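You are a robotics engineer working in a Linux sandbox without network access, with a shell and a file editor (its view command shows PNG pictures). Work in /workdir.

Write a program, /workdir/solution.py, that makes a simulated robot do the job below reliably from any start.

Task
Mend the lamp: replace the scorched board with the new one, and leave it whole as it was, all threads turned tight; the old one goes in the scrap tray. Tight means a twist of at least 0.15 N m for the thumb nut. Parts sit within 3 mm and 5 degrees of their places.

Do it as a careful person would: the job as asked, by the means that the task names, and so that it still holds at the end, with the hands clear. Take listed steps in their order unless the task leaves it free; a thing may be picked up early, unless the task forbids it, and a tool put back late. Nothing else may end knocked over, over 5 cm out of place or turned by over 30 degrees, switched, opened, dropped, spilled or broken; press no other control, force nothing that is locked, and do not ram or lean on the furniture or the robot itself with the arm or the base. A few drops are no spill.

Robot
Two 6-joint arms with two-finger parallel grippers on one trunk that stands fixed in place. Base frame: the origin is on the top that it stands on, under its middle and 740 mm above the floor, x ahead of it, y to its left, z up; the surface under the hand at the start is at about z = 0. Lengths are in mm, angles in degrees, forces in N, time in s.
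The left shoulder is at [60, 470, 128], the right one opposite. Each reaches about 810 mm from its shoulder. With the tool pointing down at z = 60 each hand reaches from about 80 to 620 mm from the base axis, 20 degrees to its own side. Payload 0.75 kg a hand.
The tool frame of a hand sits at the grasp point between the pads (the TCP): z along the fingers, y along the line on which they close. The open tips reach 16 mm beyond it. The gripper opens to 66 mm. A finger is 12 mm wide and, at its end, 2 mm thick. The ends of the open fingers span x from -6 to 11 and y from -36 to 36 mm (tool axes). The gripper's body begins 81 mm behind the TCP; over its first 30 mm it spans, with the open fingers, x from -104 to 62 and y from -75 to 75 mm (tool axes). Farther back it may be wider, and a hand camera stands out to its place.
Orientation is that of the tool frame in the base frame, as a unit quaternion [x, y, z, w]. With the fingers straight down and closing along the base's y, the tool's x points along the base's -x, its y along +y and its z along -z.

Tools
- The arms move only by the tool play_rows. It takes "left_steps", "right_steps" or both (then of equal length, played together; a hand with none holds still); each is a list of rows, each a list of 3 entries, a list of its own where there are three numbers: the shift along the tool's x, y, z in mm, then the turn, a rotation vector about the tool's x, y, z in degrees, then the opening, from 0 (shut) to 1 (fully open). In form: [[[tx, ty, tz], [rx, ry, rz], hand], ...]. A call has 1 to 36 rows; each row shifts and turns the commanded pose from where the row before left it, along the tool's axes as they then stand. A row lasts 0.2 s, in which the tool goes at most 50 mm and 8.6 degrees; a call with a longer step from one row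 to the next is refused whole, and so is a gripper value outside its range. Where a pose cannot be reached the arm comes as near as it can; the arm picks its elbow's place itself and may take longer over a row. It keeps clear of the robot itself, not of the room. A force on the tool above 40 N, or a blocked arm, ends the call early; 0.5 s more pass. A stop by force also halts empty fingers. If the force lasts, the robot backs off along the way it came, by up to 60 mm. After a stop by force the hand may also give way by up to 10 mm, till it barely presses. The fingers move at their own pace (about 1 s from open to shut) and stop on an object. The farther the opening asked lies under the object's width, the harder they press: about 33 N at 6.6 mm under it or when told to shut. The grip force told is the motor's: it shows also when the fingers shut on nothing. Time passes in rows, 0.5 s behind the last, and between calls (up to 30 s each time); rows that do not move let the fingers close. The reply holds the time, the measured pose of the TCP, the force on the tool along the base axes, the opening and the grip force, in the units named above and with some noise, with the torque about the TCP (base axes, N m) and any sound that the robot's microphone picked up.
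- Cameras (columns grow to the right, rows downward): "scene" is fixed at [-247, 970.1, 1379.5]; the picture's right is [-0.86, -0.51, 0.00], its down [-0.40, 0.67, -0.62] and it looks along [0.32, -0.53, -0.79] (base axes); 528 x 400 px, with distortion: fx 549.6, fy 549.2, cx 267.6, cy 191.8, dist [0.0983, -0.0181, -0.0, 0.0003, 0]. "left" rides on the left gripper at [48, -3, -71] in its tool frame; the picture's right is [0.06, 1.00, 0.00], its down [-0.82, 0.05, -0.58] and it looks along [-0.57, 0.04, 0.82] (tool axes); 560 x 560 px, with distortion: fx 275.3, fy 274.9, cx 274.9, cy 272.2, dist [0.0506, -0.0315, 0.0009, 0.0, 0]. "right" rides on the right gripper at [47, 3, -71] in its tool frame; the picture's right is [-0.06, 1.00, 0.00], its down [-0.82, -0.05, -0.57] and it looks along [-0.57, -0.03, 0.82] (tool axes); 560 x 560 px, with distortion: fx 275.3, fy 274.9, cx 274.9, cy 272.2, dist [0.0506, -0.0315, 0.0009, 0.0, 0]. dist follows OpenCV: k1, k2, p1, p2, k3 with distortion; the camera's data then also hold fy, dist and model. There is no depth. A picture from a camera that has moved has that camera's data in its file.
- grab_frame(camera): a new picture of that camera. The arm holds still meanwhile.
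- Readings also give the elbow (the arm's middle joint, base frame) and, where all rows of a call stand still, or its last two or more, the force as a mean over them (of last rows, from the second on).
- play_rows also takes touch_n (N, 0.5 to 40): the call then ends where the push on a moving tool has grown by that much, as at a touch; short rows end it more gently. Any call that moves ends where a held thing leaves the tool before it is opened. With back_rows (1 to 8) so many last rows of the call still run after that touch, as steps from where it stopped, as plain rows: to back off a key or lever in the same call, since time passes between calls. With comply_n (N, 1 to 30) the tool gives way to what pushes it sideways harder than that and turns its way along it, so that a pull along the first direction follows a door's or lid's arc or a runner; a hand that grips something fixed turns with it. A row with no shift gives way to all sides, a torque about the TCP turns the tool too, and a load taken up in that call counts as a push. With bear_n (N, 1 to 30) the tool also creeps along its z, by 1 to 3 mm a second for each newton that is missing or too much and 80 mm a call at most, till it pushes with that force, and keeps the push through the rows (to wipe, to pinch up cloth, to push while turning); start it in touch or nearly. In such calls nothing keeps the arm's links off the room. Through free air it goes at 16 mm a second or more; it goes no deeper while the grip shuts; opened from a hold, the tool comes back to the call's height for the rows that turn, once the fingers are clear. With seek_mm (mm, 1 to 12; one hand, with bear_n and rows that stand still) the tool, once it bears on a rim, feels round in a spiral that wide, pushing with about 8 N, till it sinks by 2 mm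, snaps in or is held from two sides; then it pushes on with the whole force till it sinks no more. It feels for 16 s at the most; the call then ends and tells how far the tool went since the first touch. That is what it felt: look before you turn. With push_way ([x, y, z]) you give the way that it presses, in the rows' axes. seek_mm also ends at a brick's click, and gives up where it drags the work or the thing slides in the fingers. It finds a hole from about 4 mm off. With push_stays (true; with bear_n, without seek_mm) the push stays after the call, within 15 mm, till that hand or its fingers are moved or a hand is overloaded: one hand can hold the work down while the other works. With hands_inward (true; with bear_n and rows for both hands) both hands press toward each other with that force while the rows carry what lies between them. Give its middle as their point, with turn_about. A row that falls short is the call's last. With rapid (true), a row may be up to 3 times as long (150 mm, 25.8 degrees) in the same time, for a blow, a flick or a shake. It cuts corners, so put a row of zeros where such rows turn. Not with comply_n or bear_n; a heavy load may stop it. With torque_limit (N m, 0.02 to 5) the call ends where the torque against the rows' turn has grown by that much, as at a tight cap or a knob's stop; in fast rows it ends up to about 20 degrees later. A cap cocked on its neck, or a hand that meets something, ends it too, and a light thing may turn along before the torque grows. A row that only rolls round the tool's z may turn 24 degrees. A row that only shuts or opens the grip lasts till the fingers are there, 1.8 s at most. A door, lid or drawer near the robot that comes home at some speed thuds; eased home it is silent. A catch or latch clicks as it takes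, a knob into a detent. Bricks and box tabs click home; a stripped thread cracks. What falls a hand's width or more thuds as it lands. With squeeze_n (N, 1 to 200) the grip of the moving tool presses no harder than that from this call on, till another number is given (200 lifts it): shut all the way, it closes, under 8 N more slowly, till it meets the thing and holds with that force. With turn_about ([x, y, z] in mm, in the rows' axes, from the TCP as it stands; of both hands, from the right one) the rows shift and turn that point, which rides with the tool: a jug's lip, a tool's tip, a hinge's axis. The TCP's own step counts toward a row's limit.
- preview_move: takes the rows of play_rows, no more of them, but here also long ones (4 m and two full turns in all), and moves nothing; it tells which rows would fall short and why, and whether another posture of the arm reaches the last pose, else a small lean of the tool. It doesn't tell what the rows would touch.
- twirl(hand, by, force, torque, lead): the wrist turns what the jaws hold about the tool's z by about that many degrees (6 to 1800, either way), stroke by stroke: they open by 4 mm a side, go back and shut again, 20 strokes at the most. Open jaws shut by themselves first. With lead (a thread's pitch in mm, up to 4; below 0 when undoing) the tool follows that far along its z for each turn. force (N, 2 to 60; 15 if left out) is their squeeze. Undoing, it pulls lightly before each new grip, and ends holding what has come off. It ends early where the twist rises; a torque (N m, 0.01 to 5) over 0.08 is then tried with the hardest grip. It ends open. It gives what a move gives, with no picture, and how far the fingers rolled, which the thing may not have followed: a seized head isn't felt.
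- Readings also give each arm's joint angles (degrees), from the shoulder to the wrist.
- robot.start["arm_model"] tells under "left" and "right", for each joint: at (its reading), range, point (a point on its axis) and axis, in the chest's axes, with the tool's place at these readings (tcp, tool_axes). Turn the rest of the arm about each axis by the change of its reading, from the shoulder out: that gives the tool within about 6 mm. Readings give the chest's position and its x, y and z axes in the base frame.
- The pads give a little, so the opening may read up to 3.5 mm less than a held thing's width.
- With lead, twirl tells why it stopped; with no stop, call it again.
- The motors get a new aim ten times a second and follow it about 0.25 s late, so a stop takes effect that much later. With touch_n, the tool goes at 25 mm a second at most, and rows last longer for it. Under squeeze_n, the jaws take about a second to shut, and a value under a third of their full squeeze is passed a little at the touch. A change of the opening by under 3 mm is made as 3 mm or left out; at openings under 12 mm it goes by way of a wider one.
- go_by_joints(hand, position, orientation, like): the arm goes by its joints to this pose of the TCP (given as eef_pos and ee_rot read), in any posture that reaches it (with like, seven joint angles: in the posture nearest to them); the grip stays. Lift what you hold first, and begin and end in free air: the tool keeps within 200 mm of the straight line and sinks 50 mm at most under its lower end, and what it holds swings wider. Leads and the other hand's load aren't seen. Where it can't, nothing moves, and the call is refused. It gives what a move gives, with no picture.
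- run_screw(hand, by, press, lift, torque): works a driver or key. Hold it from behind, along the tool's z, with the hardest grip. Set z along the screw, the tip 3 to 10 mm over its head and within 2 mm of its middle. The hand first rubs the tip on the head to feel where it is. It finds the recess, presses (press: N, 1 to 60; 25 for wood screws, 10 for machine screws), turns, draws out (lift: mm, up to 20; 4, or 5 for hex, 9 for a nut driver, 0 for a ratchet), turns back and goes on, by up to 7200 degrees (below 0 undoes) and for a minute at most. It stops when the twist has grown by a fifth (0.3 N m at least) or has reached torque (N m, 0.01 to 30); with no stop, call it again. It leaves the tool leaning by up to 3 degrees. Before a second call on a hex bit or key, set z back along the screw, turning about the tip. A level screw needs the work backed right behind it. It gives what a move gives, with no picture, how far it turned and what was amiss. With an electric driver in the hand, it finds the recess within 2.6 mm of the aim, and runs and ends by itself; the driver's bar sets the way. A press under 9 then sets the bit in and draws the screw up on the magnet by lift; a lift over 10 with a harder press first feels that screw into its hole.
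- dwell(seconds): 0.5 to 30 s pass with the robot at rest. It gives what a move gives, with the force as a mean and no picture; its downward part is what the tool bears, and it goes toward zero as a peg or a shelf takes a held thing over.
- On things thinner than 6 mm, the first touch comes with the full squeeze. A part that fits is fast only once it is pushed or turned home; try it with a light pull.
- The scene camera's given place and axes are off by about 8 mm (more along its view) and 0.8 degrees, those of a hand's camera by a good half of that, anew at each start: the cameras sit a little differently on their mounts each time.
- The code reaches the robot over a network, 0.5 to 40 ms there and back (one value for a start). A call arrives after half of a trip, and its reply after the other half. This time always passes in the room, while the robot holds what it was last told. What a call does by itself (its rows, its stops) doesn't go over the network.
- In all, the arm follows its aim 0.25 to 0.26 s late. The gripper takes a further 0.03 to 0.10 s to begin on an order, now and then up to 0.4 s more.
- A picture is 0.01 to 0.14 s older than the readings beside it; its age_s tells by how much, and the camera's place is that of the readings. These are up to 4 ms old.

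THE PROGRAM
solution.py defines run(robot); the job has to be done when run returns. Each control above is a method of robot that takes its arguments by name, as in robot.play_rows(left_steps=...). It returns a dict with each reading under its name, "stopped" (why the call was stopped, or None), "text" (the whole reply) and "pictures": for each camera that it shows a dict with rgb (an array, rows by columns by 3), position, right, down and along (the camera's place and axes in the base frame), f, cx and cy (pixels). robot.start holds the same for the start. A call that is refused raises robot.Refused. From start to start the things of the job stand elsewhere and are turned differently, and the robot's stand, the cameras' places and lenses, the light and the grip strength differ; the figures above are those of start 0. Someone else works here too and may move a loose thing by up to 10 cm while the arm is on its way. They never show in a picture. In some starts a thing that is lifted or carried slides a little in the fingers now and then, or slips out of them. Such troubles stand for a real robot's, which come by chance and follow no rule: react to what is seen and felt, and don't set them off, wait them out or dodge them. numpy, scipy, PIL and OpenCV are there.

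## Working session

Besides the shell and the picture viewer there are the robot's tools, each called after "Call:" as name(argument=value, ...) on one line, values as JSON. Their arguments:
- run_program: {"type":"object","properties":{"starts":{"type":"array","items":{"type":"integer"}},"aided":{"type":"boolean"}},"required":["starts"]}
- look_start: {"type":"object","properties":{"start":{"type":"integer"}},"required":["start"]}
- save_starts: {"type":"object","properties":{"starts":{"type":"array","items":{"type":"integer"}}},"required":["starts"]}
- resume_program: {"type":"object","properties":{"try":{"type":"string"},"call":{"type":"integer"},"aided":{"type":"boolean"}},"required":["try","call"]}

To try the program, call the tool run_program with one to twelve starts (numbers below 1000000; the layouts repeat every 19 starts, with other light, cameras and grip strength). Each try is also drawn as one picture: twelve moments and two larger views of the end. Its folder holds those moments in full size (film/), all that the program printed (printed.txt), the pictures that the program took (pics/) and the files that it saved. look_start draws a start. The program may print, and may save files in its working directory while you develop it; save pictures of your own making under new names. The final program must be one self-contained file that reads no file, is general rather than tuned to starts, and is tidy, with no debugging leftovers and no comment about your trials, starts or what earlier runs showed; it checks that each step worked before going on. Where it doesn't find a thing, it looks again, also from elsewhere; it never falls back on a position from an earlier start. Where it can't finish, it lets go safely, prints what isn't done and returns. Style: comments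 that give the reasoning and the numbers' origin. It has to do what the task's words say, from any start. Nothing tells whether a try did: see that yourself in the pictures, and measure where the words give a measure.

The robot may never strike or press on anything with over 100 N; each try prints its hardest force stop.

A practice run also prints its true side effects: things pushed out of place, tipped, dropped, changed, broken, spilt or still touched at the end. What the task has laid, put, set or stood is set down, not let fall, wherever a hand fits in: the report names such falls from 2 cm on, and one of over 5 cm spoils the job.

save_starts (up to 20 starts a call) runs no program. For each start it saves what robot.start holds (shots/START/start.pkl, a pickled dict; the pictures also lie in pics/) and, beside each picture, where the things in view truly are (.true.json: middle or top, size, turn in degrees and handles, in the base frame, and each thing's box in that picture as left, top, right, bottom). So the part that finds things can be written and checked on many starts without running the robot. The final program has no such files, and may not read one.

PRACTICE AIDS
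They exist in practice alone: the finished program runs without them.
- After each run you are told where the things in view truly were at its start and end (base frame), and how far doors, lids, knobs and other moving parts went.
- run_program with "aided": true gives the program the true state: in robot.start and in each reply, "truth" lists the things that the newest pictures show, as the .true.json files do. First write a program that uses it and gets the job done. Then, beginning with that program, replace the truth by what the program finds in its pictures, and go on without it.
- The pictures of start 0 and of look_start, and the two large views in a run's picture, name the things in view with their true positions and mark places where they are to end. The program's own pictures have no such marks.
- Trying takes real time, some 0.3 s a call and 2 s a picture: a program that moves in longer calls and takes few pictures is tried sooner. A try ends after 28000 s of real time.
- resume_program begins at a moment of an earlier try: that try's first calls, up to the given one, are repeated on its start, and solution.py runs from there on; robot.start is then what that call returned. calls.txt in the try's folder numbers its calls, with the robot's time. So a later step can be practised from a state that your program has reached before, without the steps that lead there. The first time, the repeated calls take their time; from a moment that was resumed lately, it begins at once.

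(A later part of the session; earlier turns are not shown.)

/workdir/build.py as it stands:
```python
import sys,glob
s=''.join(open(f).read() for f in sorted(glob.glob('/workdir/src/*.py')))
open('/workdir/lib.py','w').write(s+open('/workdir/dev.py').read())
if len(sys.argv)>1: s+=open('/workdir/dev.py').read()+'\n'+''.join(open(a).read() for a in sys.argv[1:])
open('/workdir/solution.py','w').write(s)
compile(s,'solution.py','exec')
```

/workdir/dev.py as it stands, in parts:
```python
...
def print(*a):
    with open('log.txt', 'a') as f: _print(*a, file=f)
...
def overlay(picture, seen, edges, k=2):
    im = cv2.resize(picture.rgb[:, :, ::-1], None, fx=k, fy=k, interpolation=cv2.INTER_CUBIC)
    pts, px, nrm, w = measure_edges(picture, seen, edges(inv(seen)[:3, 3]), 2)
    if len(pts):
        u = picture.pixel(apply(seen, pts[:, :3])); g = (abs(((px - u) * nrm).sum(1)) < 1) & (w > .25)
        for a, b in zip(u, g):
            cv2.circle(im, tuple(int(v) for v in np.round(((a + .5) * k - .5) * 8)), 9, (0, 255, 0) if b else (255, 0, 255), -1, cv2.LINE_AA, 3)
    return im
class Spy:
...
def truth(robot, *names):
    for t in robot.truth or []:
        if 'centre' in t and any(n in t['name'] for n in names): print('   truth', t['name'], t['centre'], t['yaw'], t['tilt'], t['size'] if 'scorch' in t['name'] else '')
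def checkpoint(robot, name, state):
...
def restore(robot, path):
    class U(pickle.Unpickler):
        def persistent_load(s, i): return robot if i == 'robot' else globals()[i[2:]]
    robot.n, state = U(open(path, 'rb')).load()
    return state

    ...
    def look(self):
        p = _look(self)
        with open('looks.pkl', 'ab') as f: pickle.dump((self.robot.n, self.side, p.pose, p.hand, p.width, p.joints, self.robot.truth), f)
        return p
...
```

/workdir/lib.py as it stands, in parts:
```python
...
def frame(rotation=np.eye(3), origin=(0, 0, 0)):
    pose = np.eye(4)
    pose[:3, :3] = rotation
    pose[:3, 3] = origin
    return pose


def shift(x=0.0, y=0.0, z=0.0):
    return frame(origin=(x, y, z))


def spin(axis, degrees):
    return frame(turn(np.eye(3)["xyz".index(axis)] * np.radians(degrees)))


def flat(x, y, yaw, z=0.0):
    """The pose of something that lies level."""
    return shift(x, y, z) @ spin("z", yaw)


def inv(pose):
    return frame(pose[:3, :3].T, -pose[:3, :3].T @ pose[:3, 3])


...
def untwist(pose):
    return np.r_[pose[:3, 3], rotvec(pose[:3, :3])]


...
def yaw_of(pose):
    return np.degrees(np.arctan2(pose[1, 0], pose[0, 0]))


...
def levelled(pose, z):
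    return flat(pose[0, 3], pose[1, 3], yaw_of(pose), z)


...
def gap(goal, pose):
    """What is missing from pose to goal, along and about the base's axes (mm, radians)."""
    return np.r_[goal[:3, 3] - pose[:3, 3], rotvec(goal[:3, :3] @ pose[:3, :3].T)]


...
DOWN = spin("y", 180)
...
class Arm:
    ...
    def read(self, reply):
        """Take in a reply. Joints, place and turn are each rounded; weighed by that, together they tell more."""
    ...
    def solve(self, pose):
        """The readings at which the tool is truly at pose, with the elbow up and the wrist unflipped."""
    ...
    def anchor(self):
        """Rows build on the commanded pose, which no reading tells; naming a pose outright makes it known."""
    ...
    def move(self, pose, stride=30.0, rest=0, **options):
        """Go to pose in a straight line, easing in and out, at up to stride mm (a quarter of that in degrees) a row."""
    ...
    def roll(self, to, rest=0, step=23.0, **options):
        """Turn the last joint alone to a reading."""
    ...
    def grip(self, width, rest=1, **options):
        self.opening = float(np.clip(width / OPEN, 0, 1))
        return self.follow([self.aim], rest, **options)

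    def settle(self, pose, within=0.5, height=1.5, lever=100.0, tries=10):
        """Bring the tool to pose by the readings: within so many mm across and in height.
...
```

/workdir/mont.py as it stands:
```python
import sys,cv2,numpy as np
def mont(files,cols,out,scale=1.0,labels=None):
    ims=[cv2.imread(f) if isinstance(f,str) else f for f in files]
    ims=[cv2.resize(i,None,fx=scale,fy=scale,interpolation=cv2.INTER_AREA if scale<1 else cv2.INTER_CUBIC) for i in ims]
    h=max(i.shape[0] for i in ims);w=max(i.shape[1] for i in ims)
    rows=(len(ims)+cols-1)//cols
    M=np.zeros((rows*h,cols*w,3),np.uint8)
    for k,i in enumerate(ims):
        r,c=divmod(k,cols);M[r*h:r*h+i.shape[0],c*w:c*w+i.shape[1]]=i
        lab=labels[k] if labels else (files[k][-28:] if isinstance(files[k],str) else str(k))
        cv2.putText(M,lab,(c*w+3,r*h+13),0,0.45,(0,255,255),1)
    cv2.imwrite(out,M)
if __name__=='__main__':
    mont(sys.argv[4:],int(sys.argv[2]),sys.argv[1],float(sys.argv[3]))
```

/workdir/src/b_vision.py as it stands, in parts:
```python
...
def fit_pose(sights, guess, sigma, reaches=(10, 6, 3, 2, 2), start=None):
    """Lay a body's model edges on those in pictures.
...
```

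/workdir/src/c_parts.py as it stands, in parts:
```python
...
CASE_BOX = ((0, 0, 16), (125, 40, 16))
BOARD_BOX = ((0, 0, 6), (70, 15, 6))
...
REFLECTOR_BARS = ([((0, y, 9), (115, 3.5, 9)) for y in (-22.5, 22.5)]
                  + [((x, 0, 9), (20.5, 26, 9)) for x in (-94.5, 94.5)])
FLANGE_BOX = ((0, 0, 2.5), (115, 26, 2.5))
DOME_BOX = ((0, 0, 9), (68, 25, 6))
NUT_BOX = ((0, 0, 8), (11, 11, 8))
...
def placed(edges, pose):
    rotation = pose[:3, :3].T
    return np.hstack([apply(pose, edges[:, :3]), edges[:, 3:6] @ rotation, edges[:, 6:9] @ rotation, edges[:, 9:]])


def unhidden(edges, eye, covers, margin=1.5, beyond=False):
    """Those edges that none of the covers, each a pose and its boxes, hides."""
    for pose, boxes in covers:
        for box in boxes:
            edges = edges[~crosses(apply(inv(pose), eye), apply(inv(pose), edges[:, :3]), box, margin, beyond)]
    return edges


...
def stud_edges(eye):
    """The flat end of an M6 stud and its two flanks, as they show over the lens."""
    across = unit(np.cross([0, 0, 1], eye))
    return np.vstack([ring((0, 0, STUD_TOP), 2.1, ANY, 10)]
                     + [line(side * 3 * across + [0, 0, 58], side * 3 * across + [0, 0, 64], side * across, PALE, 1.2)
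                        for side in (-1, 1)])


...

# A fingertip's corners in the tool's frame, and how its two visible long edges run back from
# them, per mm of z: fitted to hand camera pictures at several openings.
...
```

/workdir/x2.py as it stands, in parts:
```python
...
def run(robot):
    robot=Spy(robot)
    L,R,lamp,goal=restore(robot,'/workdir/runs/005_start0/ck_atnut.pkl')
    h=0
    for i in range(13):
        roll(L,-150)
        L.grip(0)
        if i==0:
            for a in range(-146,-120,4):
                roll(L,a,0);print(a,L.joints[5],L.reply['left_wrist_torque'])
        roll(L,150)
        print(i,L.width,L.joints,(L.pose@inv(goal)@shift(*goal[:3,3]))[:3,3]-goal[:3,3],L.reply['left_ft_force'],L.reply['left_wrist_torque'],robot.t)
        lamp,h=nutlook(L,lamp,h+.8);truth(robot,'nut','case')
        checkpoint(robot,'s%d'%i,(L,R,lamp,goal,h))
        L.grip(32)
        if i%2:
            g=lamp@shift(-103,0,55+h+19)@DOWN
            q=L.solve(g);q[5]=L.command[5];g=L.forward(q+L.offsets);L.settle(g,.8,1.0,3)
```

View /workdir/v/a.png

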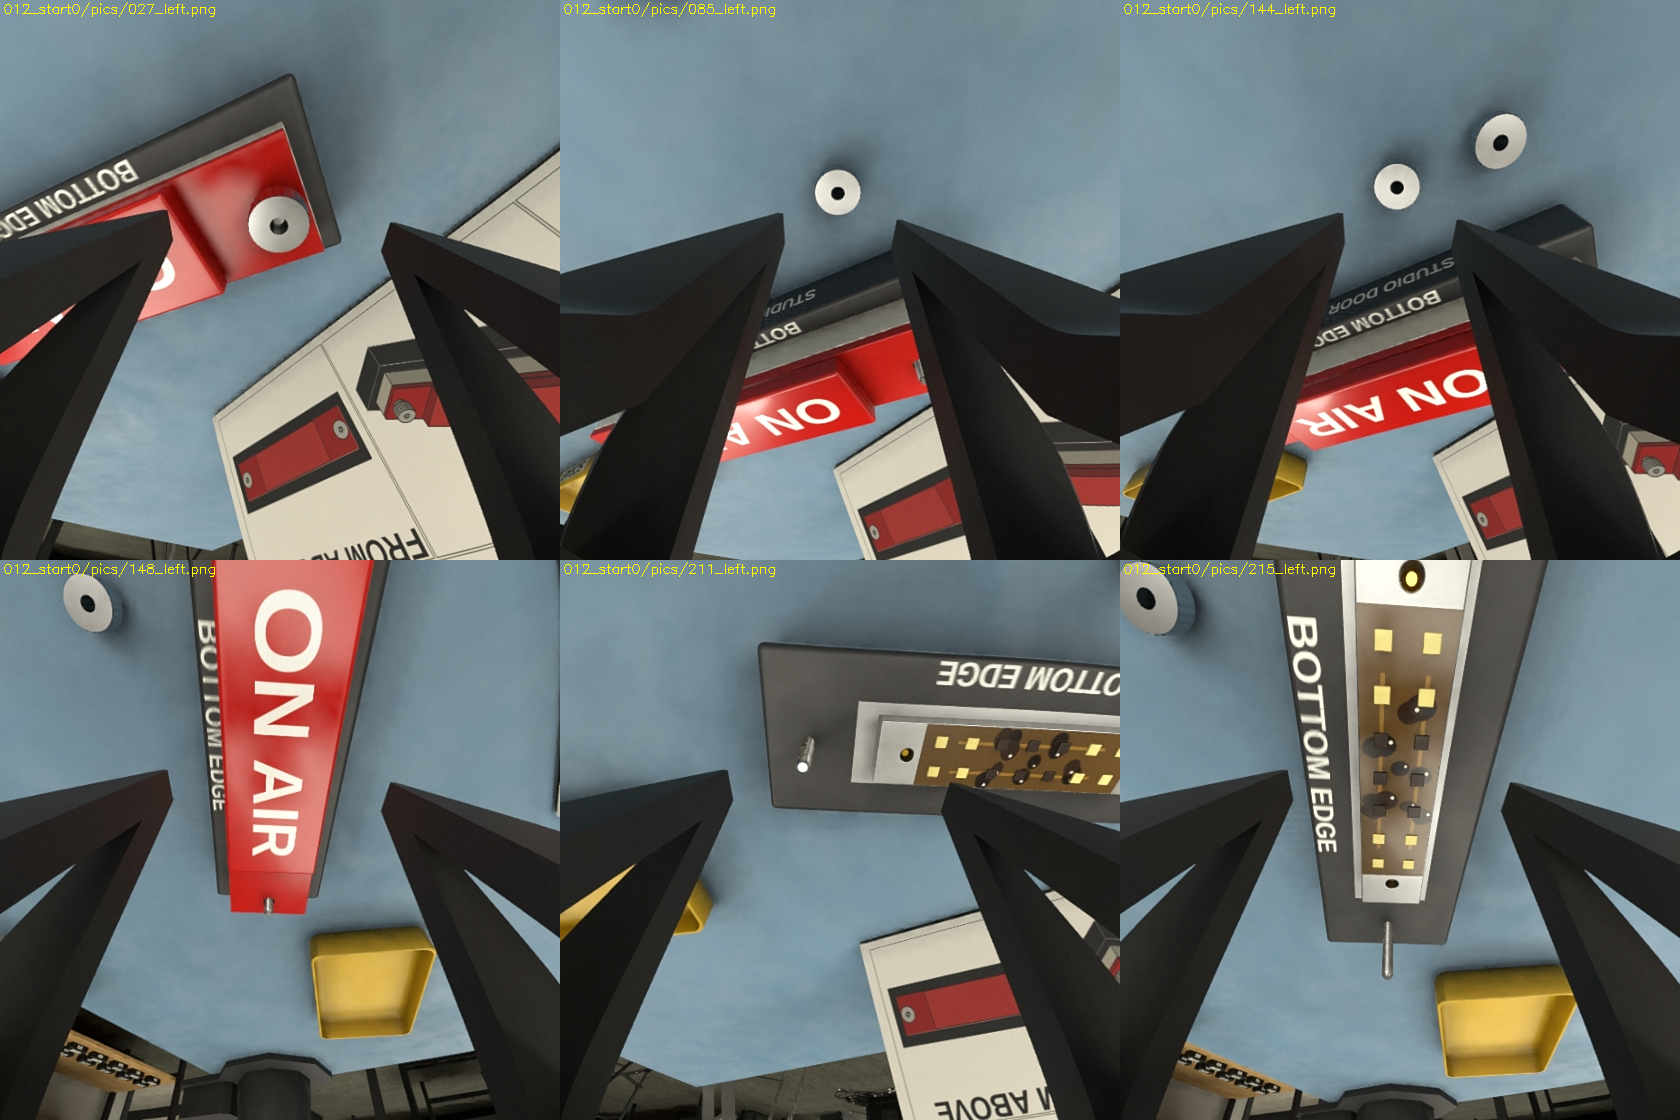

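```bash
cd /workdir; python3 - <<'E'
p='src/c_parts.py'; s=open(p).read()
a=s.index('# A fingertip')
s=s[:a]+'''class Part:
    """A loose thing: its shape, and what it rests on or is held by (None: the table).

    period is the turn after which it looks and fits the same; seat is its place in the case's frame."""

    def __init__(self, name, boxes, edges, colour, period, seat=None):
        self.name, self.boxes, self.edges, self.colour, self.period, self.seat = name, boxes, edges, colour, period, seat
        self.size = np.max([np.abs(centre) + half for centre, half in boxes], 0) * [2, 2, 1]
        self.on, self.local = None, None

    @property
    def pose(self):
        return self.local if self.on is None else self.on.pose @ self.local

    def put(self, pose, on=None):
        self.on, self.local = on, pose if on is None else inv(on.pose) @ pose


'''+s[a:]
open(p,'w').write(s)
E
cat > x5.py <<'E'
GRIP_Z=19.;TRAVEL_Z=115.
class J:
    def __init__(s,robot,L,R,lamp):
        s.robot,s.L,s.R=robot,L,R
        s.case=Part('case',[CASE_BOX],case_edges,is_other,360);s.case.put(lamp)
        s.old=Part('old',[BOARD_BOX],board_edges,is_other,180,shift(z=32))
        s.new=Part('new',[BOARD_BOX],board_edges,is_other,180,shift(z=32))
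        s.refl=Part('refl',REFLECTOR_BARS,reflector_edges,is_other,180,shift(z=32))
        s.lens=Part('lens',[FLANGE_BOX,DOME_BOX],lens_edges,is_red,360,shift(z=50))
        s.nuts=[Part('nut',[NUT_BOX],nut_edges,is_other,1,shift(x,0,55)) for x in(-103,103)]
        s.parts=[s.case,s.old,s.new,s.refl,s.lens]+s.nuts
        for p in [s.old,s.refl,s.lens]+s.nuts:p.on,p.local=s.case,p.seat
        s.k=0
    def fit(s,pic,part,sigma,reaches=(10,6,3,2,2),edges=None,guess=None):
        guess=part.pose if guess is None else guess
        covers=[(inv(part.pose)@o.pose,o.boxes) for o in s.parts if o is not part and o.local is not None and o.pose[2,3]>part.pose[2,3]-1]
        e=lambda eye:unhidden((edges or part.edges)(eye),eye,covers)
        f=fit_pose([(pic,pic.pose,e)],guess,sigma,reaches)
        s.k+=1;cv2.imwrite('o%02d_%s.png'%(s.k,part.name),overlay(pic,inv(pic.pose)@f.pose,e))
        print('  fit',s.k,part.name,round(f.share,2),f.count,untwist(inv(guess)@f.pose)*D)
        return f
    def see(s,arm,part,pic=None):
        f=s.fit(pic or arm.look(),part,(4,4,.3,.1,.1,3))
        if f.share>.6:part.put(levelled(f.pose,part.pose[2,3]),part.on)
    def inhand(s,arm,part,pic=None):
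        f=s.fit(pic or arm.look(),part,(3,1,1,1,3,1) if part.period>1 else (3,.5,.5,.3,.3,.1))
        if f.share>.6:part.put(f.pose,arm)
        print('  held',untwist(DOWN@part.local)*D)
    def travel(s,arm,pose):
        now=arm.aimed
        if now[2,3]<TRAVEL_Z-3:arm.move(shift(z=TRAVEL_Z-now[2,3])@now,15)
        arm.move(shift(z=max(0,TRAVEL_Z-pose[2,3]))@pose,rest=1)
        arm.anchor()
        if pose[2,3]<TRAVEL_Z:arm.move(pose,12,1)
    def best(s,arm,pose,period,roll=0):
        c=[pose@spin('z',a) for a in np.arange(0,360,max(period,15))]
        return min(c,key=lambda p:abs(arm.solve(p@shift(z=50)@DOWN)[5]-roll))
    def pick(s,arm,part):
        part.put(s.best(arm,part.pose,part.period),part.on)
        arm.opening=min(1,(part.size[1]+18)/66)
        s.travel(arm,part.pose@shift(z=GRIP_Z+50)@DOWN);s.see(arm,part)
        g=part.pose@shift(z=GRIP_Z)@DOWN
        arm.move(g,10,1);s.see(arm,part)
        g=part.pose@shift(z=GRIP_Z)@DOWN
        arm.settle(g,.6,1.0,part.size[0]/2,4);arm.grip(0);print('gripped',part.name,arm.width,gap(g,arm.pose)*D)
        part.put(part.pose,arm);arm.move(shift(z=45)@g,5,1);s.inhand(arm,part)
def rd(L):
    r=L.reply;return r['left_ft_force'],r['left_wrist_torque'],round(L.joints[5],1),L.width
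def start_nut(j,L,nut):
    j.pick(L,nut)
    stud=lambda:j.case.pose@shift(nut.seat[0,3],0,65)
    base=j.best(L,stud(),1,150);yaw=yaw_of(base)
    at=lambda x,z:levelled(stud(),65)@spin('z',yaw-yaw_of(stud()))@shift(x,0,z)@inv(nut.local)
    j.travel(L,at(14,25));pic=L.look();j.inhand(L,nut,pic);j.see(L,j.case,pic)
    f=j.fit(pic,j.case,(1,1,.05,.05,.05,.05),(3,2,2),lambda eye:placed(stud_edges(eye-[nut.seat[0,3],0,0]),shift(nut.seat[0,3])))
    L.move(at(0,3),5,1);print('settle',L.settle(at(0,3),.35,1,10),gap(at(0,3),L.pose)*D,rd(L));L.look()
    L.move(at(0,-1),1.5,1);print('dn',gap(at(0,0),L.pose)*D,rd(L))
    L.move(at(0,-5.5),1.5,1);print('dn',gap(at(0,0),L.pose)*D,rd(L));j.inhand(L,nut)
    truth(j.robot,'nut','case')
def run(robot):
    robot=Spy(robot)
    L,R,lamp=restore(robot,'/workdir/runs/012_start0/ck_nutsoff.pkl')
    j=J(robot,L,R,lamp)
    j.nuts[0].put(flat(330,236,0));j.nuts[1].put(flat(304,194,0))
    start_nut(j,L,j.nuts[0])
    checkpoint(robot,'nuton',(L,R,j.case.pose))
    for i in range(3):
        r=robot.twirl(hand='left',by=1800,lead=1,torque=.25);L.read(r);print(rd(L),L.pose[:3,3]);L.look();truth(robot,'nut','case')
        print(robot.truth)
E
python3 build.py x5.py
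```

```text
(no output)
```

Call:
resume_program(try="012_start0", call=119, aided=true)

```text
start 0: the program ran to its end; ended at 393 s after 36 calls; force stops 0; side effects: wj red lens is still touched; wj lamp nut0 is still touched; picture: runs/014_start0/film.png
truly, at the start (base frame, mm): lamp case middle [359.0, 108.0, 33.0], turned -120.0 degrees; new board middle [205.0, 326.0, 6.0], turned 113.0 degrees; lamp reflector middle [359.0, 108.0, 41.0], turned -120.0 degrees; lamp lens middle [359.0, 108.0, 57.0], turned -120.0 degrees; thumb nut middle [411.0, 197.0, 63.0], turned -120.0 degrees; thumb nut middle [306.0, 19.0, 63.0], turned -120.0 degrees; scrap tray top [315.0, -210.0, 4.0], turned -109.0 degrees; scrap tray middle [315.0, -210.0, 14.0], turned -109.0 degrees; leaflet middle [613.0, 164.0, 133.0], turned -91.0 degrees
truly, at the end (base frame, mm): lamp case middle [355.0, 110.0, 33.0], turned -118.0 degrees; new board middle [205.0, 326.0, 6.0], turned 113.0 degrees; lamp reflector middle [355.0, 110.0, 41.0], turned -118.0 degrees; lamp lens middle [355.0, 110.0, 58.0], turned -118.0 degrees; thumb nut middle [404.0, 201.0, 68.0], turned -104.0 degrees; thumb nut middle [306.0, 197.0, 8.0], turned 99.0 degrees; scrap tray top [315.0, -210.0, 4.0], turned -109.0 degrees; leaflet middle [613.0, 164.0, 133.0], turned -91.0 degrees; scrap tray middle [315.0, -210.0, 14.0], turned -109.0 degrees
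```

```bash
cd /workdir; cut -c1-700 runs/014_start0/log.txt; python3 mont.py v/a.png 3 0.55 runs/014_start0/o0[1-7]*.png
```

```text
  fit 1 nut 0.94 30 [ 2.17  0.06 -0.06 -0.    0.    0.  ]
  fit 2 nut 0.94 30 [ 0.53  0.09 -0.1   0.    0.    0.  ]
gripped nut 20.1 [ 0.12 -0.15 -0.65 -0.32  0.07 -0.21]
  fit 3 nut 0.8 18 [-0.17  0.03 -0.08  0.    0.02  0.  ]
  held [  0.08  -0.08 -19.73  -0.27  -0.16  -0.21]
  fit 4 nut 0.7 17 [ 0.14 -0.01 -0.08 -0.    0.02  0.  ]
  held [  0.22  -0.09 -19.81  -0.28  -0.14  -0.21]
  fit 5 case 0.9 25 [-0.28  0.18 -0.06  0.   -0.01 -0.  ]
  fit 6 case 0.74 15 [-0.08  0.03  0.   -0.    0.   -0.  ]
settle False [-0.5   0.28  0.28 -0.43 -0.09  0.11] ([2.9, -2.4, 0.7], [0.21, 0.21, 0.03], np.float64(156.5), 20.1)
dn [ 0.25 -0.6   2.67 -0.18  0.07  0.09] ([7.7, -5.5, -0.3], [0.23, 0.12, -0.03], np.float64(156.4), 20.1)
dn [ 0.33 -0.54  4.12 -0.15 -0.06  0.11] ([1.1, -0.8, 12.6], [0.22, 0.28, 0.01], np.float64(156.3), 20.1)
  fit 7 nut 0.87 20 [ 0.    0.05 -0.11 -0.01  0.03  0.  ]
  held [  0.22  -0.04 -19.93  -0.28  -0.11  -0.21]
   truth lamp case [358.0, 108.0, 33.0] -120.0 0 
   truth thumb nut [410.0, 197.0, 69.0] -140.0 0 
   truth thumb nut [306.0, 197.0, 8.0] 99.0 0 
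CHECKPOINT nuton call 149 t 262.0
  [call 150 twirl t=329] {'hand': 'left', 'by': 1800, 'lead': 1, 'torque': 0.25} fingers rolled: 337.0 / strokes: 4
([-3.0, 2.1, -0.6], [-0.13, -0.05, 0.05], np.float64(-175.3), 66.0) [405.6 190.9  82.1]
   truth lamp case [358.0, 108.0, 33.0] -120.0 0 
   truth thumb nut [410.0, 197.0, 68.0] -104.0 0 
   truth thumb nut [306.0, 197.0, 8.0] 99.0 0 
[{'name': 'lamp case', 'centre': [358.0, 108.0, 33.0], 'size': [250.0, 80.0, 65.0], 'yaw': -120.0, 'tilt': 0, 'foot_top_z': [0.0, 65.0]}, {'name': 'new board', 'centre': [205.0, 326.0, 6.0], 'size': [140.0, 30.0, 12.0], 'yaw': 113.0, 'tilt': 0, 'foot_top_z': [0.0, 12.0]}, {'name': 'lamp reflector', 'centre': [358.0, 108.0, 41.0], 'size': [230.0, 52.0, 18.0], 'yaw': -120.0, 'tilt': 0, 'foot_top_z': [32.0, 50.0]}, {'name': 'lamp lens', 'centre': [358.0, 108.0, 58.0], 'size': [230.0, 52.0, 15.0], 'yaw': -120.0, 'tilt': 0, 'foot_top_z': [50.0, 65.0]}, {'name': 'thumb nut', 'centre': [410.0, 197.0, 68.0], 'size': [22.0, 22.0, 16.0], 'yaw': -104.0, 'tilt': 0, 'foot_top_z': [60.0, 76.0]}, {'name': 
  [call 152 twirl t=391] {'hand': 'left', 'by': 1800, 'lead': 1, 'torque': 0.25} fingers rolled: 0.0 / strokes: 1 / stopped: the grip shut on nothing
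([3.5, -0.1, 3.0], [-0.22, -0.23, -0.14], np.float64(-114.7), 31.0) [415.97 195.53  67.81]
   truth lamp case [355.0, 110.0, 33.0] -118.0 0 
   truth thumb nut [404.0, 201.0, 68.0] -104.0 0 
   truth thumb nut [306.0, 197.0, 8.0] 99.0 0 
[{'name': 'lamp case', 'centre': [355.0, 110.0, 33.0], 'size': [250.0, 80.0, 65.0], 'yaw': -118.0, 'tilt': 0, 'foot_top_z': [0.0, 65.0]}, {'name': 'new board', 'centre': [205.0, 326.0, 6.0], 'size': [140.0, 30.0, 12.0], 'yaw': 113.0, 'tilt': 0, 'foot_top_z': [0.0, 12.0]}, {'name': 'lamp reflector', 'centre': [355.0, 110.0, 41.0], 'size': [230.0, 52.0, 18.0], 'yaw': -118.0, 'tilt': 0, 'foot_top_z': [32.0, 50.0]}, {'name': 'lamp lens', 'centre': [355.0, 110.0, 58.0], 'size': [230.0, 52.0, 15.0], 'yaw': -118.0, 'tilt': 0, 'foot_top_z': [50.0, 65.0]}, {'name': 'thumb nut', 'centre': [404.0, 201.0, 68.0], 'size': [22.0, 22.0, 16.0], 'yaw': -104.0, 'tilt': 0, 'foot_top_z': [60.0, 76.0]}, {'name': 
  [call 154 twirl t=393] {'hand': 'left', 'by': 1800, 'lead': 1, 'torque': 0.25} fingers rolled: 0.0 / strokes: 0 / stopped: the jaws are shut, and hold nothing
([3.8, -0.1, 3.3], [-0.26, -0.24, -0.15], np.float64(-114.7), 31.0) [415.99 195.55  67.81]
   truth lamp case [355.0, 110.0, 33.0] -118.0 0 
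   truth thumb nut [404.0, 201.0, 68.0] -104.0 0 
   truth thumb nut [306.0, 197.0, 8.0] 99.0 0 
[{'name': 'lamp case', 'centre': [355.0, 110.0, 33.0], 'size': [250.0, 80.0, 65.0], 'yaw': -118.0, 'tilt': 0, 'foot_top_z': [0.0, 65.0]}, {'name': 'new board', 'centre': [205.0, 326.0, 6.0], 'size': [140.0, 30.0, 12.0], 'yaw': 113.0, 'tilt': 0, 'foot_top_z': [0.0, 12.0]}, {'name': 'lamp reflector', 'centre': [355.0, 110.0, 41.0], 'size': [230.0, 52.0, 18.0], 'yaw': -118.0, 'tilt': 0, 'foot_top_z': [32.0, 50.0]}, {'name': 'lamp lens', 'centre': [355.0, 110.0, 58.0], 'size': [230.0, 52.0, 15.0], 'yaw': -118.0, 'tilt': 0, 'foot_top_z': [50.0, 65.0]}, {'name': 'thumb nut', 'centre': [404.0, 201.0, 68.0], 'size': [22.0, 22.0, 16.0], 'yaw': -104.0, 'tilt': 0, 'foot_top_z': [60.0, 76.0]}, {'name': 
```

View /workdir/v/a.png

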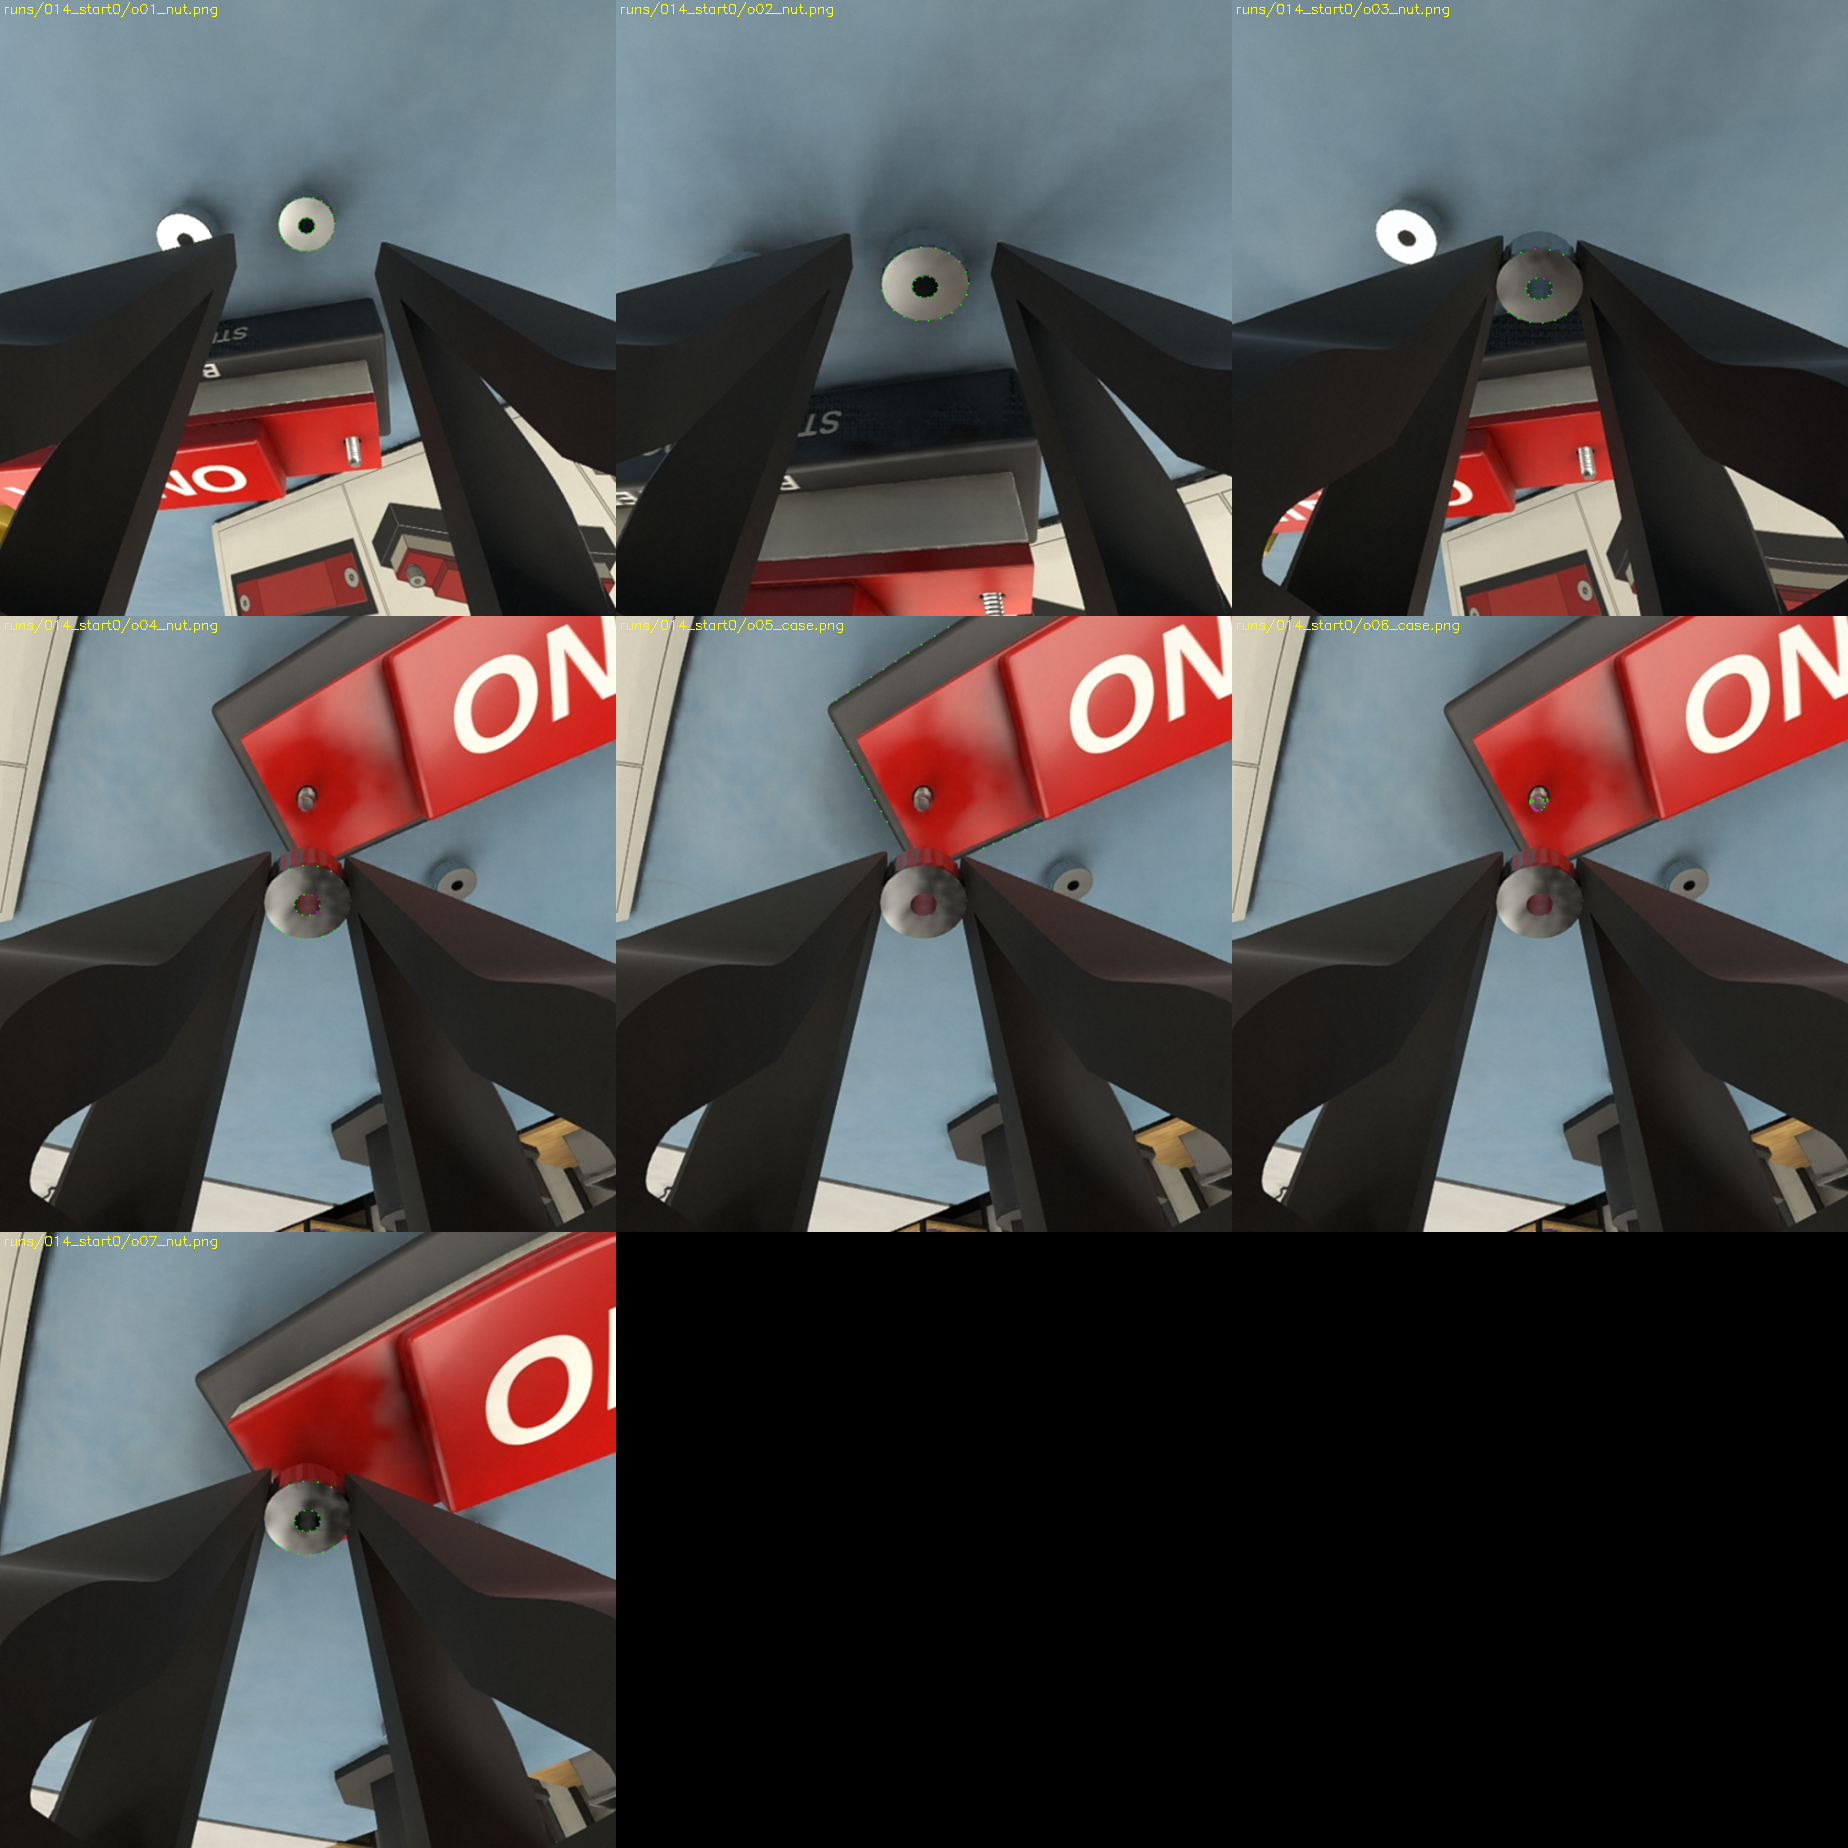

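```bash
cd /workdir
python3 - <<'E'
s=open('x5.py').read()
open('x5lib.py','w').write(s[:s.index('def run(')])
E
cat > x6.py <<'E'
def tn(robot):
    return [(t['centre'],t['yaw'],t.get('tilt')) for t in robot.truth if t['name'] in('thumb nut','lamp case') and t['centre'][2]>20]
def run(robot):
    robot=Spy(robot)
    L,R,lamp=restore(robot,'/workdir/runs/014_start0/ck_nuton.pkl')
    def at(z):
        g=lamp@shift(-103,0,z+19.7)@DOWN
        return levelled(g,g[2,3])@spin('z',yaw_of(L.pose)-yaw_of(g))@spin('z',180)@DOWN
    z=61
    for i in range(6):
        L.roll(-160);z-=.89
        a=rd(L);e=gap(at(z),L.pose)[:3]
        L.opening=32/66;L.roll(L.aim[5],1);L.roll(160)
        e2=gap(at(z),L.pose)[:3]
        L.settle(at(z),1.0,1.5,5,3);e3=gap(at(z),L.pose)[:3]
        L.look();print(i,a,e,e2,e3,tn(robot))
        L.grip(0)
    checkpoint(robot,'near',(L,R,lamp))
    for i in range(2):
        for q in range(150,-161,-10):
            L.roll(q,2);print(q,rd(L))
            if q%30==0:L.look();print(tn(robot))
        L.opening=32/66;L.roll(L.aim[5],1);L.roll(160);L.settle(at(55),1.0,1.5,5,3);L.look();print(tn(robot));L.grip(0)
    L.grip(40);L.move(shift(z=50)@L.aimed,10)
E
python3 build.py x5lib.py x6.py
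```

```text
(no output)
```

Call:
resume_program(try="014_start0", call=149, aided=true)

```text
start 0: the program ran to its end; ended at 425 s after 135 calls; force stops 0; side effects: none; picture: runs/015_start0/film.png
truly, at the start (base frame, mm): lamp case middle [359.0, 108.0, 33.0], turned -120.0 degrees; new board middle [205.0, 326.0, 6.0], turned 113.0 degrees; lamp reflector middle [359.0, 108.0, 41.0], turned -120.0 degrees; lamp lens middle [359.0, 108.0, 57.0], turned -120.0 degrees; thumb nut middle [411.0, 197.0, 63.0], turned -120.0 degrees; thumb nut middle [306.0, 19.0, 63.0], turned -120.0 degrees; scrap tray top [315.0, -210.0, 4.0], turned -109.0 degrees; scrap tray middle [315.0, -210.0, 14.0], turned -109.0 degrees; leaflet middle [613.0, 164.0, 133.0], turned -91.0 degrees
truly, at the end (base frame, mm): lamp case middle [372.0, 100.0, 33.0], turned -129.0 degrees; new board middle [205.0, 326.0, 6.0], turned 113.0 degrees; lamp reflector middle [372.0, 100.0, 41.0], turned -129.0 degrees; lamp lens middle [372.0, 100.0, 57.0], turned -129.0 degrees; thumb nut middle [436.0, 180.0, 63.0], turned -163.0 degrees; scrap tray top [315.0, -210.0, 4.0], turned -109.0 degrees; leaflet middle [613.0, 164.0, 133.0], turned -91.0 degrees; scrap tray middle [315.0, -210.0, 14.0], turned -109.0 degrees
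```

```bash
cd /workdir; sed 's/np.float64//' runs/015_start0/log.txt | cut -c1-260
```

```text
0 ([-3.1, 1.9, -1.9], [-0.04, -0.1, 0.04], (-159.5), 20.1) [ 0.45 -0.34  0.  ] [-0.76  0.02 -0.19] [-0.76  0.02 -0.19] [([358.0, 108.0, 33.0], -120.0, 0), ([410.0, 197.0, 68.0], -95.0, 0)]
1 ([-2.3, 0.6, 0.6], [0.11, -0.01, 0.0], (-159.4), 20.1) [-0.02 -0.25 -0.14] [-0.88 -0.65 -0.85] [-0.67 -0.48  0.2 ] [([358.0, 108.0, 33.0], -120.0, 0), ([410.0, 197.0, 67.0], -53.0, 0)]
2 ([-3.8, 2.6, -1.2], [0.07, -0.2, 0.01], (-159.5), 20.5) [ 0.28 -0.75  0.21] [-0.44 -0.65 -0.48] [-0.44 -0.65 -0.48] [([358.0, 109.0, 33.0], -120.0, 0), ([409.0, 198.0, 66.0], -12.0, 0)]
3 ([1.3, -1.1, 0.2], [0.18, 0.07, -0.01], (-159.5), 20.5) [ 0.26 -1.12 -0.61] [-0.23 -0.96 -0.99] [ 0.21 -0.36  0.6 ] [([358.0, 109.0, 33.0], -120.0, 0), ([409.0, 198.0, 65.0], 31.0, 0)]
4 ([3.8, -4.0, 0.4], [0.15, 0.25, 0.03], (-159.3), 20.1) [-0.5  -0.96  0.12] [ 0.73 -0.58 -0.23] [ 0.73 -0.58 -0.23] [([358.0, 109.0, 33.0], -120.0, 0), ([409.0, 199.0, 65.0], 69.0, 0)]
5 ([3.3, -3.1, 0.1], [0.17, 0.07, 0.01], (-159.2), 19.5) [ 0.22 -1.41 -0.54] [ 0.65 -0.74 -1.03] [-0.62  0.26 -0.9 ] [([358.0, 109.0, 33.0], -120.0, 0), ([409.0, 199.0, 64.0], 107.0, 0)]
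CHECKPOINT near call 183 t 318.7
150 ([1.8, -2.7, 0.5], [-0.01, 0.15, 0.07], (150.6), 19.1)
[([358.0, 109.0, 33.0], -120.0, 0), ([409.0, 199.0, 64.0], 98.0, 0)]
140 ([1.6, -2.6, -0.2], [0.2, -0.04, 0.0], (140.4), 19.1)
130 ([4.0, -4.1, 0.1], [0.28, 0.23, 0.03], (130.5), 19.1)
120 ([3.2, -2.9, 3.4], [0.03, 0.2, 0.08], (120.7), 19.1)
[([358.0, 109.0, 33.0], -120.0, 0), ([409.0, 199.0, 64.0], 68.0, 0)]
110 ([-0.9, -0.4, 0.6], [-0.06, 0.04, 0.11], (111.0), 19.1)
100 ([-3.2, 1.4, 0.0], [-0.25, -0.06, 0.12], (100.8), 19.1)
90 ([-1.6, -0.5, 0.8], [0.07, 0.26, 0.11], (90.8), 19.1)
[([358.0, 109.0, 33.0], -120.0, 0), ([410.0, 198.0, 63.0], 38.0, 0)]
80 ([-1.0, 0.0, 0.3], [-0.03, 0.09, 0.09], (80.7), 19.1)
70 ([-2.4, 0.5, -0.1], [-0.17, 0.1, 0.07], (71.0), 19.1)
60 ([-4.7, 2.6, 0.5], [-0.08, 0.11, 0.12], (61.1), 19.1)
[([359.0, 109.0, 33.0], -120.0, 0), ([411.0, 198.0, 63.0], 8.0, 0)]
50 ([-7.0, 4.8, 0.0], [-0.2, -0.28, -0.02], (50.7), 19.1)
40 ([-3.3, 1.8, -0.7], [-0.18, 0.17, 0.09], (41.0), 19.1)
30 ([1.7, -0.2, 1.5], [-0.02, 0.36, 0.04], (30.7), 19.1)
[([359.0, 109.0, 33.0], -121.0, 0), ([412.0, 197.0, 63.0], -22.0, 0)]
20 ([-5.6, 4.3, 0.1], [-0.29, 0.13, 0.08], (21.2), 19.1)
10 ([-6.8, 5.7, -1.1], [-0.25, -0.16, 0.01], (10.4), 19.1)
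0 ([-6.0, 4.9, 0.0], [-0.23, -0.12, 0.02], (0.7), 19.1)
[([360.0, 108.0, 33.0], -121.0, 0), ([412.0, 197.0, 63.0], -53.0, 0)]
-10 ([0.0, 0.9, 0.8], [0.24, 0.15, 0.02], (-9.6), 19.1)
-20 ([-0.5, 0.5, 0.6], [0.36, 0.09, 0.04], (-19.7), 19.1)
-30 ([-7.3, 6.6, -0.2], [-0.19, -0.3, 0.03], (-29.3), 19.1)
[([360.0, 108.0, 33.0], -121.0, 0), ([412.0, 197.0, 63.0], -83.0, 0)]
-40 ([-2.2, 2.3, 0.4], [0.0, -0.04, 0.07], (-39.4), 19.1)
-50 ([-0.9, 2.2, -0.8], [0.02, 0.07, 0.05], (-49.3), 19.1)
-60 ([-0.3, 0.9, 0.4], [0.14, 0.21, 0.05], (-59.5), 19.1)
[([360.0, 109.0, 33.0], -121.0, 0), ([412.0, 197.0, 63.0], -113.0, 0)]
-70 ([0.3, 1.1, -0.9], [0.22, 0.22, 0.08], (-69.4), 19.1)
-80 ([3.7, -1.7, 0.1], [0.25, 0.31, 0.1], (-79.1), 19.1)
-90 ([2.8, -2.1, 0.5], [0.06, 0.09, 0.27], (-88.5), 19.1)
[([359.0, 109.0, 33.0], -121.0, 0), ([412.0, 197.0, 63.0], -142.0, 0)]
-100 ([-2.2, 1.5, -0.1], [-0.11, -0.13, 0.32], (-97.6), 19.1)
-110 ([-0.3, 2.9, 0.2], [-0.11, -0.11, 0.19], (-108.9), 18.8)
-120 ([4.9, -1.0, 0.0], [0.03, 0.13, 0.18], (-119.0), 17.5)
[([358.0, 110.0, 33.0], -120.0, 0), ([410.0, 199.0, 63.0], -154.0, 0)]
-130 ([4.9, 0.1, 0.4], [0.06, -0.08, 0.18], (-128.1), 15.8)
  [call 223 play_rows t=358] {} stopped in row 4 (left hand): the held thing left the tool; the commanded pose is now the measured one
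-140 ([-0.9, 1.0, 0.6], [-0.13, 0.06, 0.01], (-139.9), 0.0)
-150 ([6.9, -4.3, -2.9], [0.21, 0.21, 0.0], (-149.9), 0.0)
[([355.0, 111.0, 33.0], -118.0, 0), ([404.0, 202.0, 63.0], -153.0, 0)]
-160 ([7.1, -4.2, -1.4], [0.18, 0.18, 0.06], (-159.6), 0.0)
[([372.0, 100.0, 33.0], -129.0, 0), ([436.0, 180.0, 63.0], -163.0, 0)]
150 ([1.5, -2.0, -1.0], [0.08, 0.21, 0.07], (150.5), 0.0)
[([372.0, 100.0, 33.0], -129.0, 0), ([436.0, 180.0, 63.0], -163.0, 0)]
140 ([-4.2, 3.4, -4.0], [-0.14, -0.26, -0.01], (140.2), 0.0)
130 ([-1.3, -0.5, -2.2], [0.05, -0.08, -0.04], (130.1), 0.0)
120 ([1.1, -1.6, -2.6], [-0.08, -0.24, -0.01], (120.2), 0.0)
[([372.0, 100.0, 33.0], -129.0, 0), ([436.0, 180.0, 63.0], -163.0, 0)]
110 ([2.4, -1.8, -2.1], [-0.03, -0.03, -0.02], (109.9), 0.0)
100 ([2.1, -1.9, -2.7], [-0.04, -0.13, -0.06], (100.0), 0.0)
90 ([-2.7, 1.5, -3.3], [-0.09, -0.22, -0.04], (90.0), 0.0)
[([372.0, 100.0, 33.0], -129.0, 0), ([436.0, 180.0, 63.0], -163.0, 0)]
80 ([1.3, -1.0, -2.3], [-0.04, -0.16, 0.03], (79.9), 0.0)
70 ([0.3, -1.2, -0.6], [-0.03, -0.13, -0.01], (70.2), 0.0)
60 ([5.2, -4.5, -0.3], [0.28, 0.14, -0.01], (60.1), 0.0)
[([372.0, 100.0, 33.0], -129.0, 0), ([436.0, 180.0, 63.0], -163.0, 0)]
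50 ([4.9, -3.7, 1.0], [0.23, 0.14, -0.01], (50.2), 0.0)
40 ([1.4, 0.4, -1.0], [0.04, -0.01, 0.04], (40.2), 0.0)
30 ([-1.8, 1.1, -2.0], [0.08, -0.01, -0.02], (30.2), 0.0)
[([372.0, 100.0, 33.0], -129.0, 0), ([436.0, 180.0, 63.0], -163.0, 0)]
20 ([1.0, -0.5, -1.4], [0.04, -0.08, -0.03], (20.2), 0.0)
10 ([-0.8, 1.3, -1.3], [-0.16, -0.23, 0.04], (10.4), 0.0)
0 ([-0.3, 0.9, -2.1], [-0.14, -0.17, -0.02], (0.4), 0.0)
[([372.0, 100.0, 33.0], -129.0, 0), ([436.0, 180.0, 63.0], -163.0, 0)]
-10 ([0.0, 1.2, -1.6], [-0.11, -0.21, -0.01], (-9.5), 0.0)
-20 ([-0.2, 0.4, -2.4], [-0.21, -0.23, -0.01], (-19.7), 0.0)
-30 ([-1.7, 1.5, -2.5], [-0.21, -0.17, 0.0], (-29.9), 0.0)
[([372.0, 100.0, 33.0], -129.0, 0), ([436.0, 180.0, 63.0], -163.0, 0)]
-40 ([-1.2, 0.1, -1.2], [-0.07, -0.05, 0.02], (-39.9), 0.0)
-50 ([0.3, 0.7, -0.5], [-0.06, -0.04, 0.05], (-49.8), 0.0)
-60 ([0.4, -0.3, -1.6], [-0.11, -0.17, 0.06], (-59.6), 0.0)
[([372.0, 100.0, 33.0], -129.0, 0), ([436.0, 180.0, 63.0], -163.0, 0)]
-70 ([0.7, -1.7, -1.4], [-0.09, -0.21, 0.01], (-69.5), 0.0)
-80 ([4.8, -4.0, 0.8], [0.2, 0.16, -0.03], (-79.8), 0.0)
-90 ([0.5, 1.3, 0.0], [-0.08, -0.03, 0.04], (-89.5), 0.0)
[([372.0, 100.0, 33.0], -129.0, 0), ([436.0, 180.0, 63.0], -163.0, 0)]
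-100 ([2.5, -2.6, 0.1], [-0.03, 0.01, 0.02], (-99.8), 0.0)
-110 ([-0.3, -0.1, -1.4], [-0.09, -0.2, 0.02], (-109.6), 0.0)
-120 ([-0.1, -0.5, -1.2], [-0.08, -0.14, -0.02], (-119.5), 0.0)
[([372.0, 100.0, 33.0], -129.0, 0), ([436.0, 180.0, 63.0], -163.0, 0)]
-130 ([-1.9, 1.6, -2.0], [-0.19, -0.21, 0.01], (-129.7), 0.0)
-140 ([-1.5, 0.2, -1.5], [-0.01, -0.07, -0.02], (-139.7), 0.0)
-150 ([0.0, -0.3, -2.2], [-0.03, -0.05, 0.01], (-149.5), 0.0)
[([372.0, 100.0, 33.0], -129.0, 0), ([436.0, 180.0, 63.0], -163.0, 0)]
-160 ([1.0, -0.8, -0.7], [0.03, 0.02, -0.04], (-159.5), 0.0)
[([372.0, 100.0, 33.0], -129.0, 0), ([436.0, 180.0, 63.0], -163.0, 0)]
```

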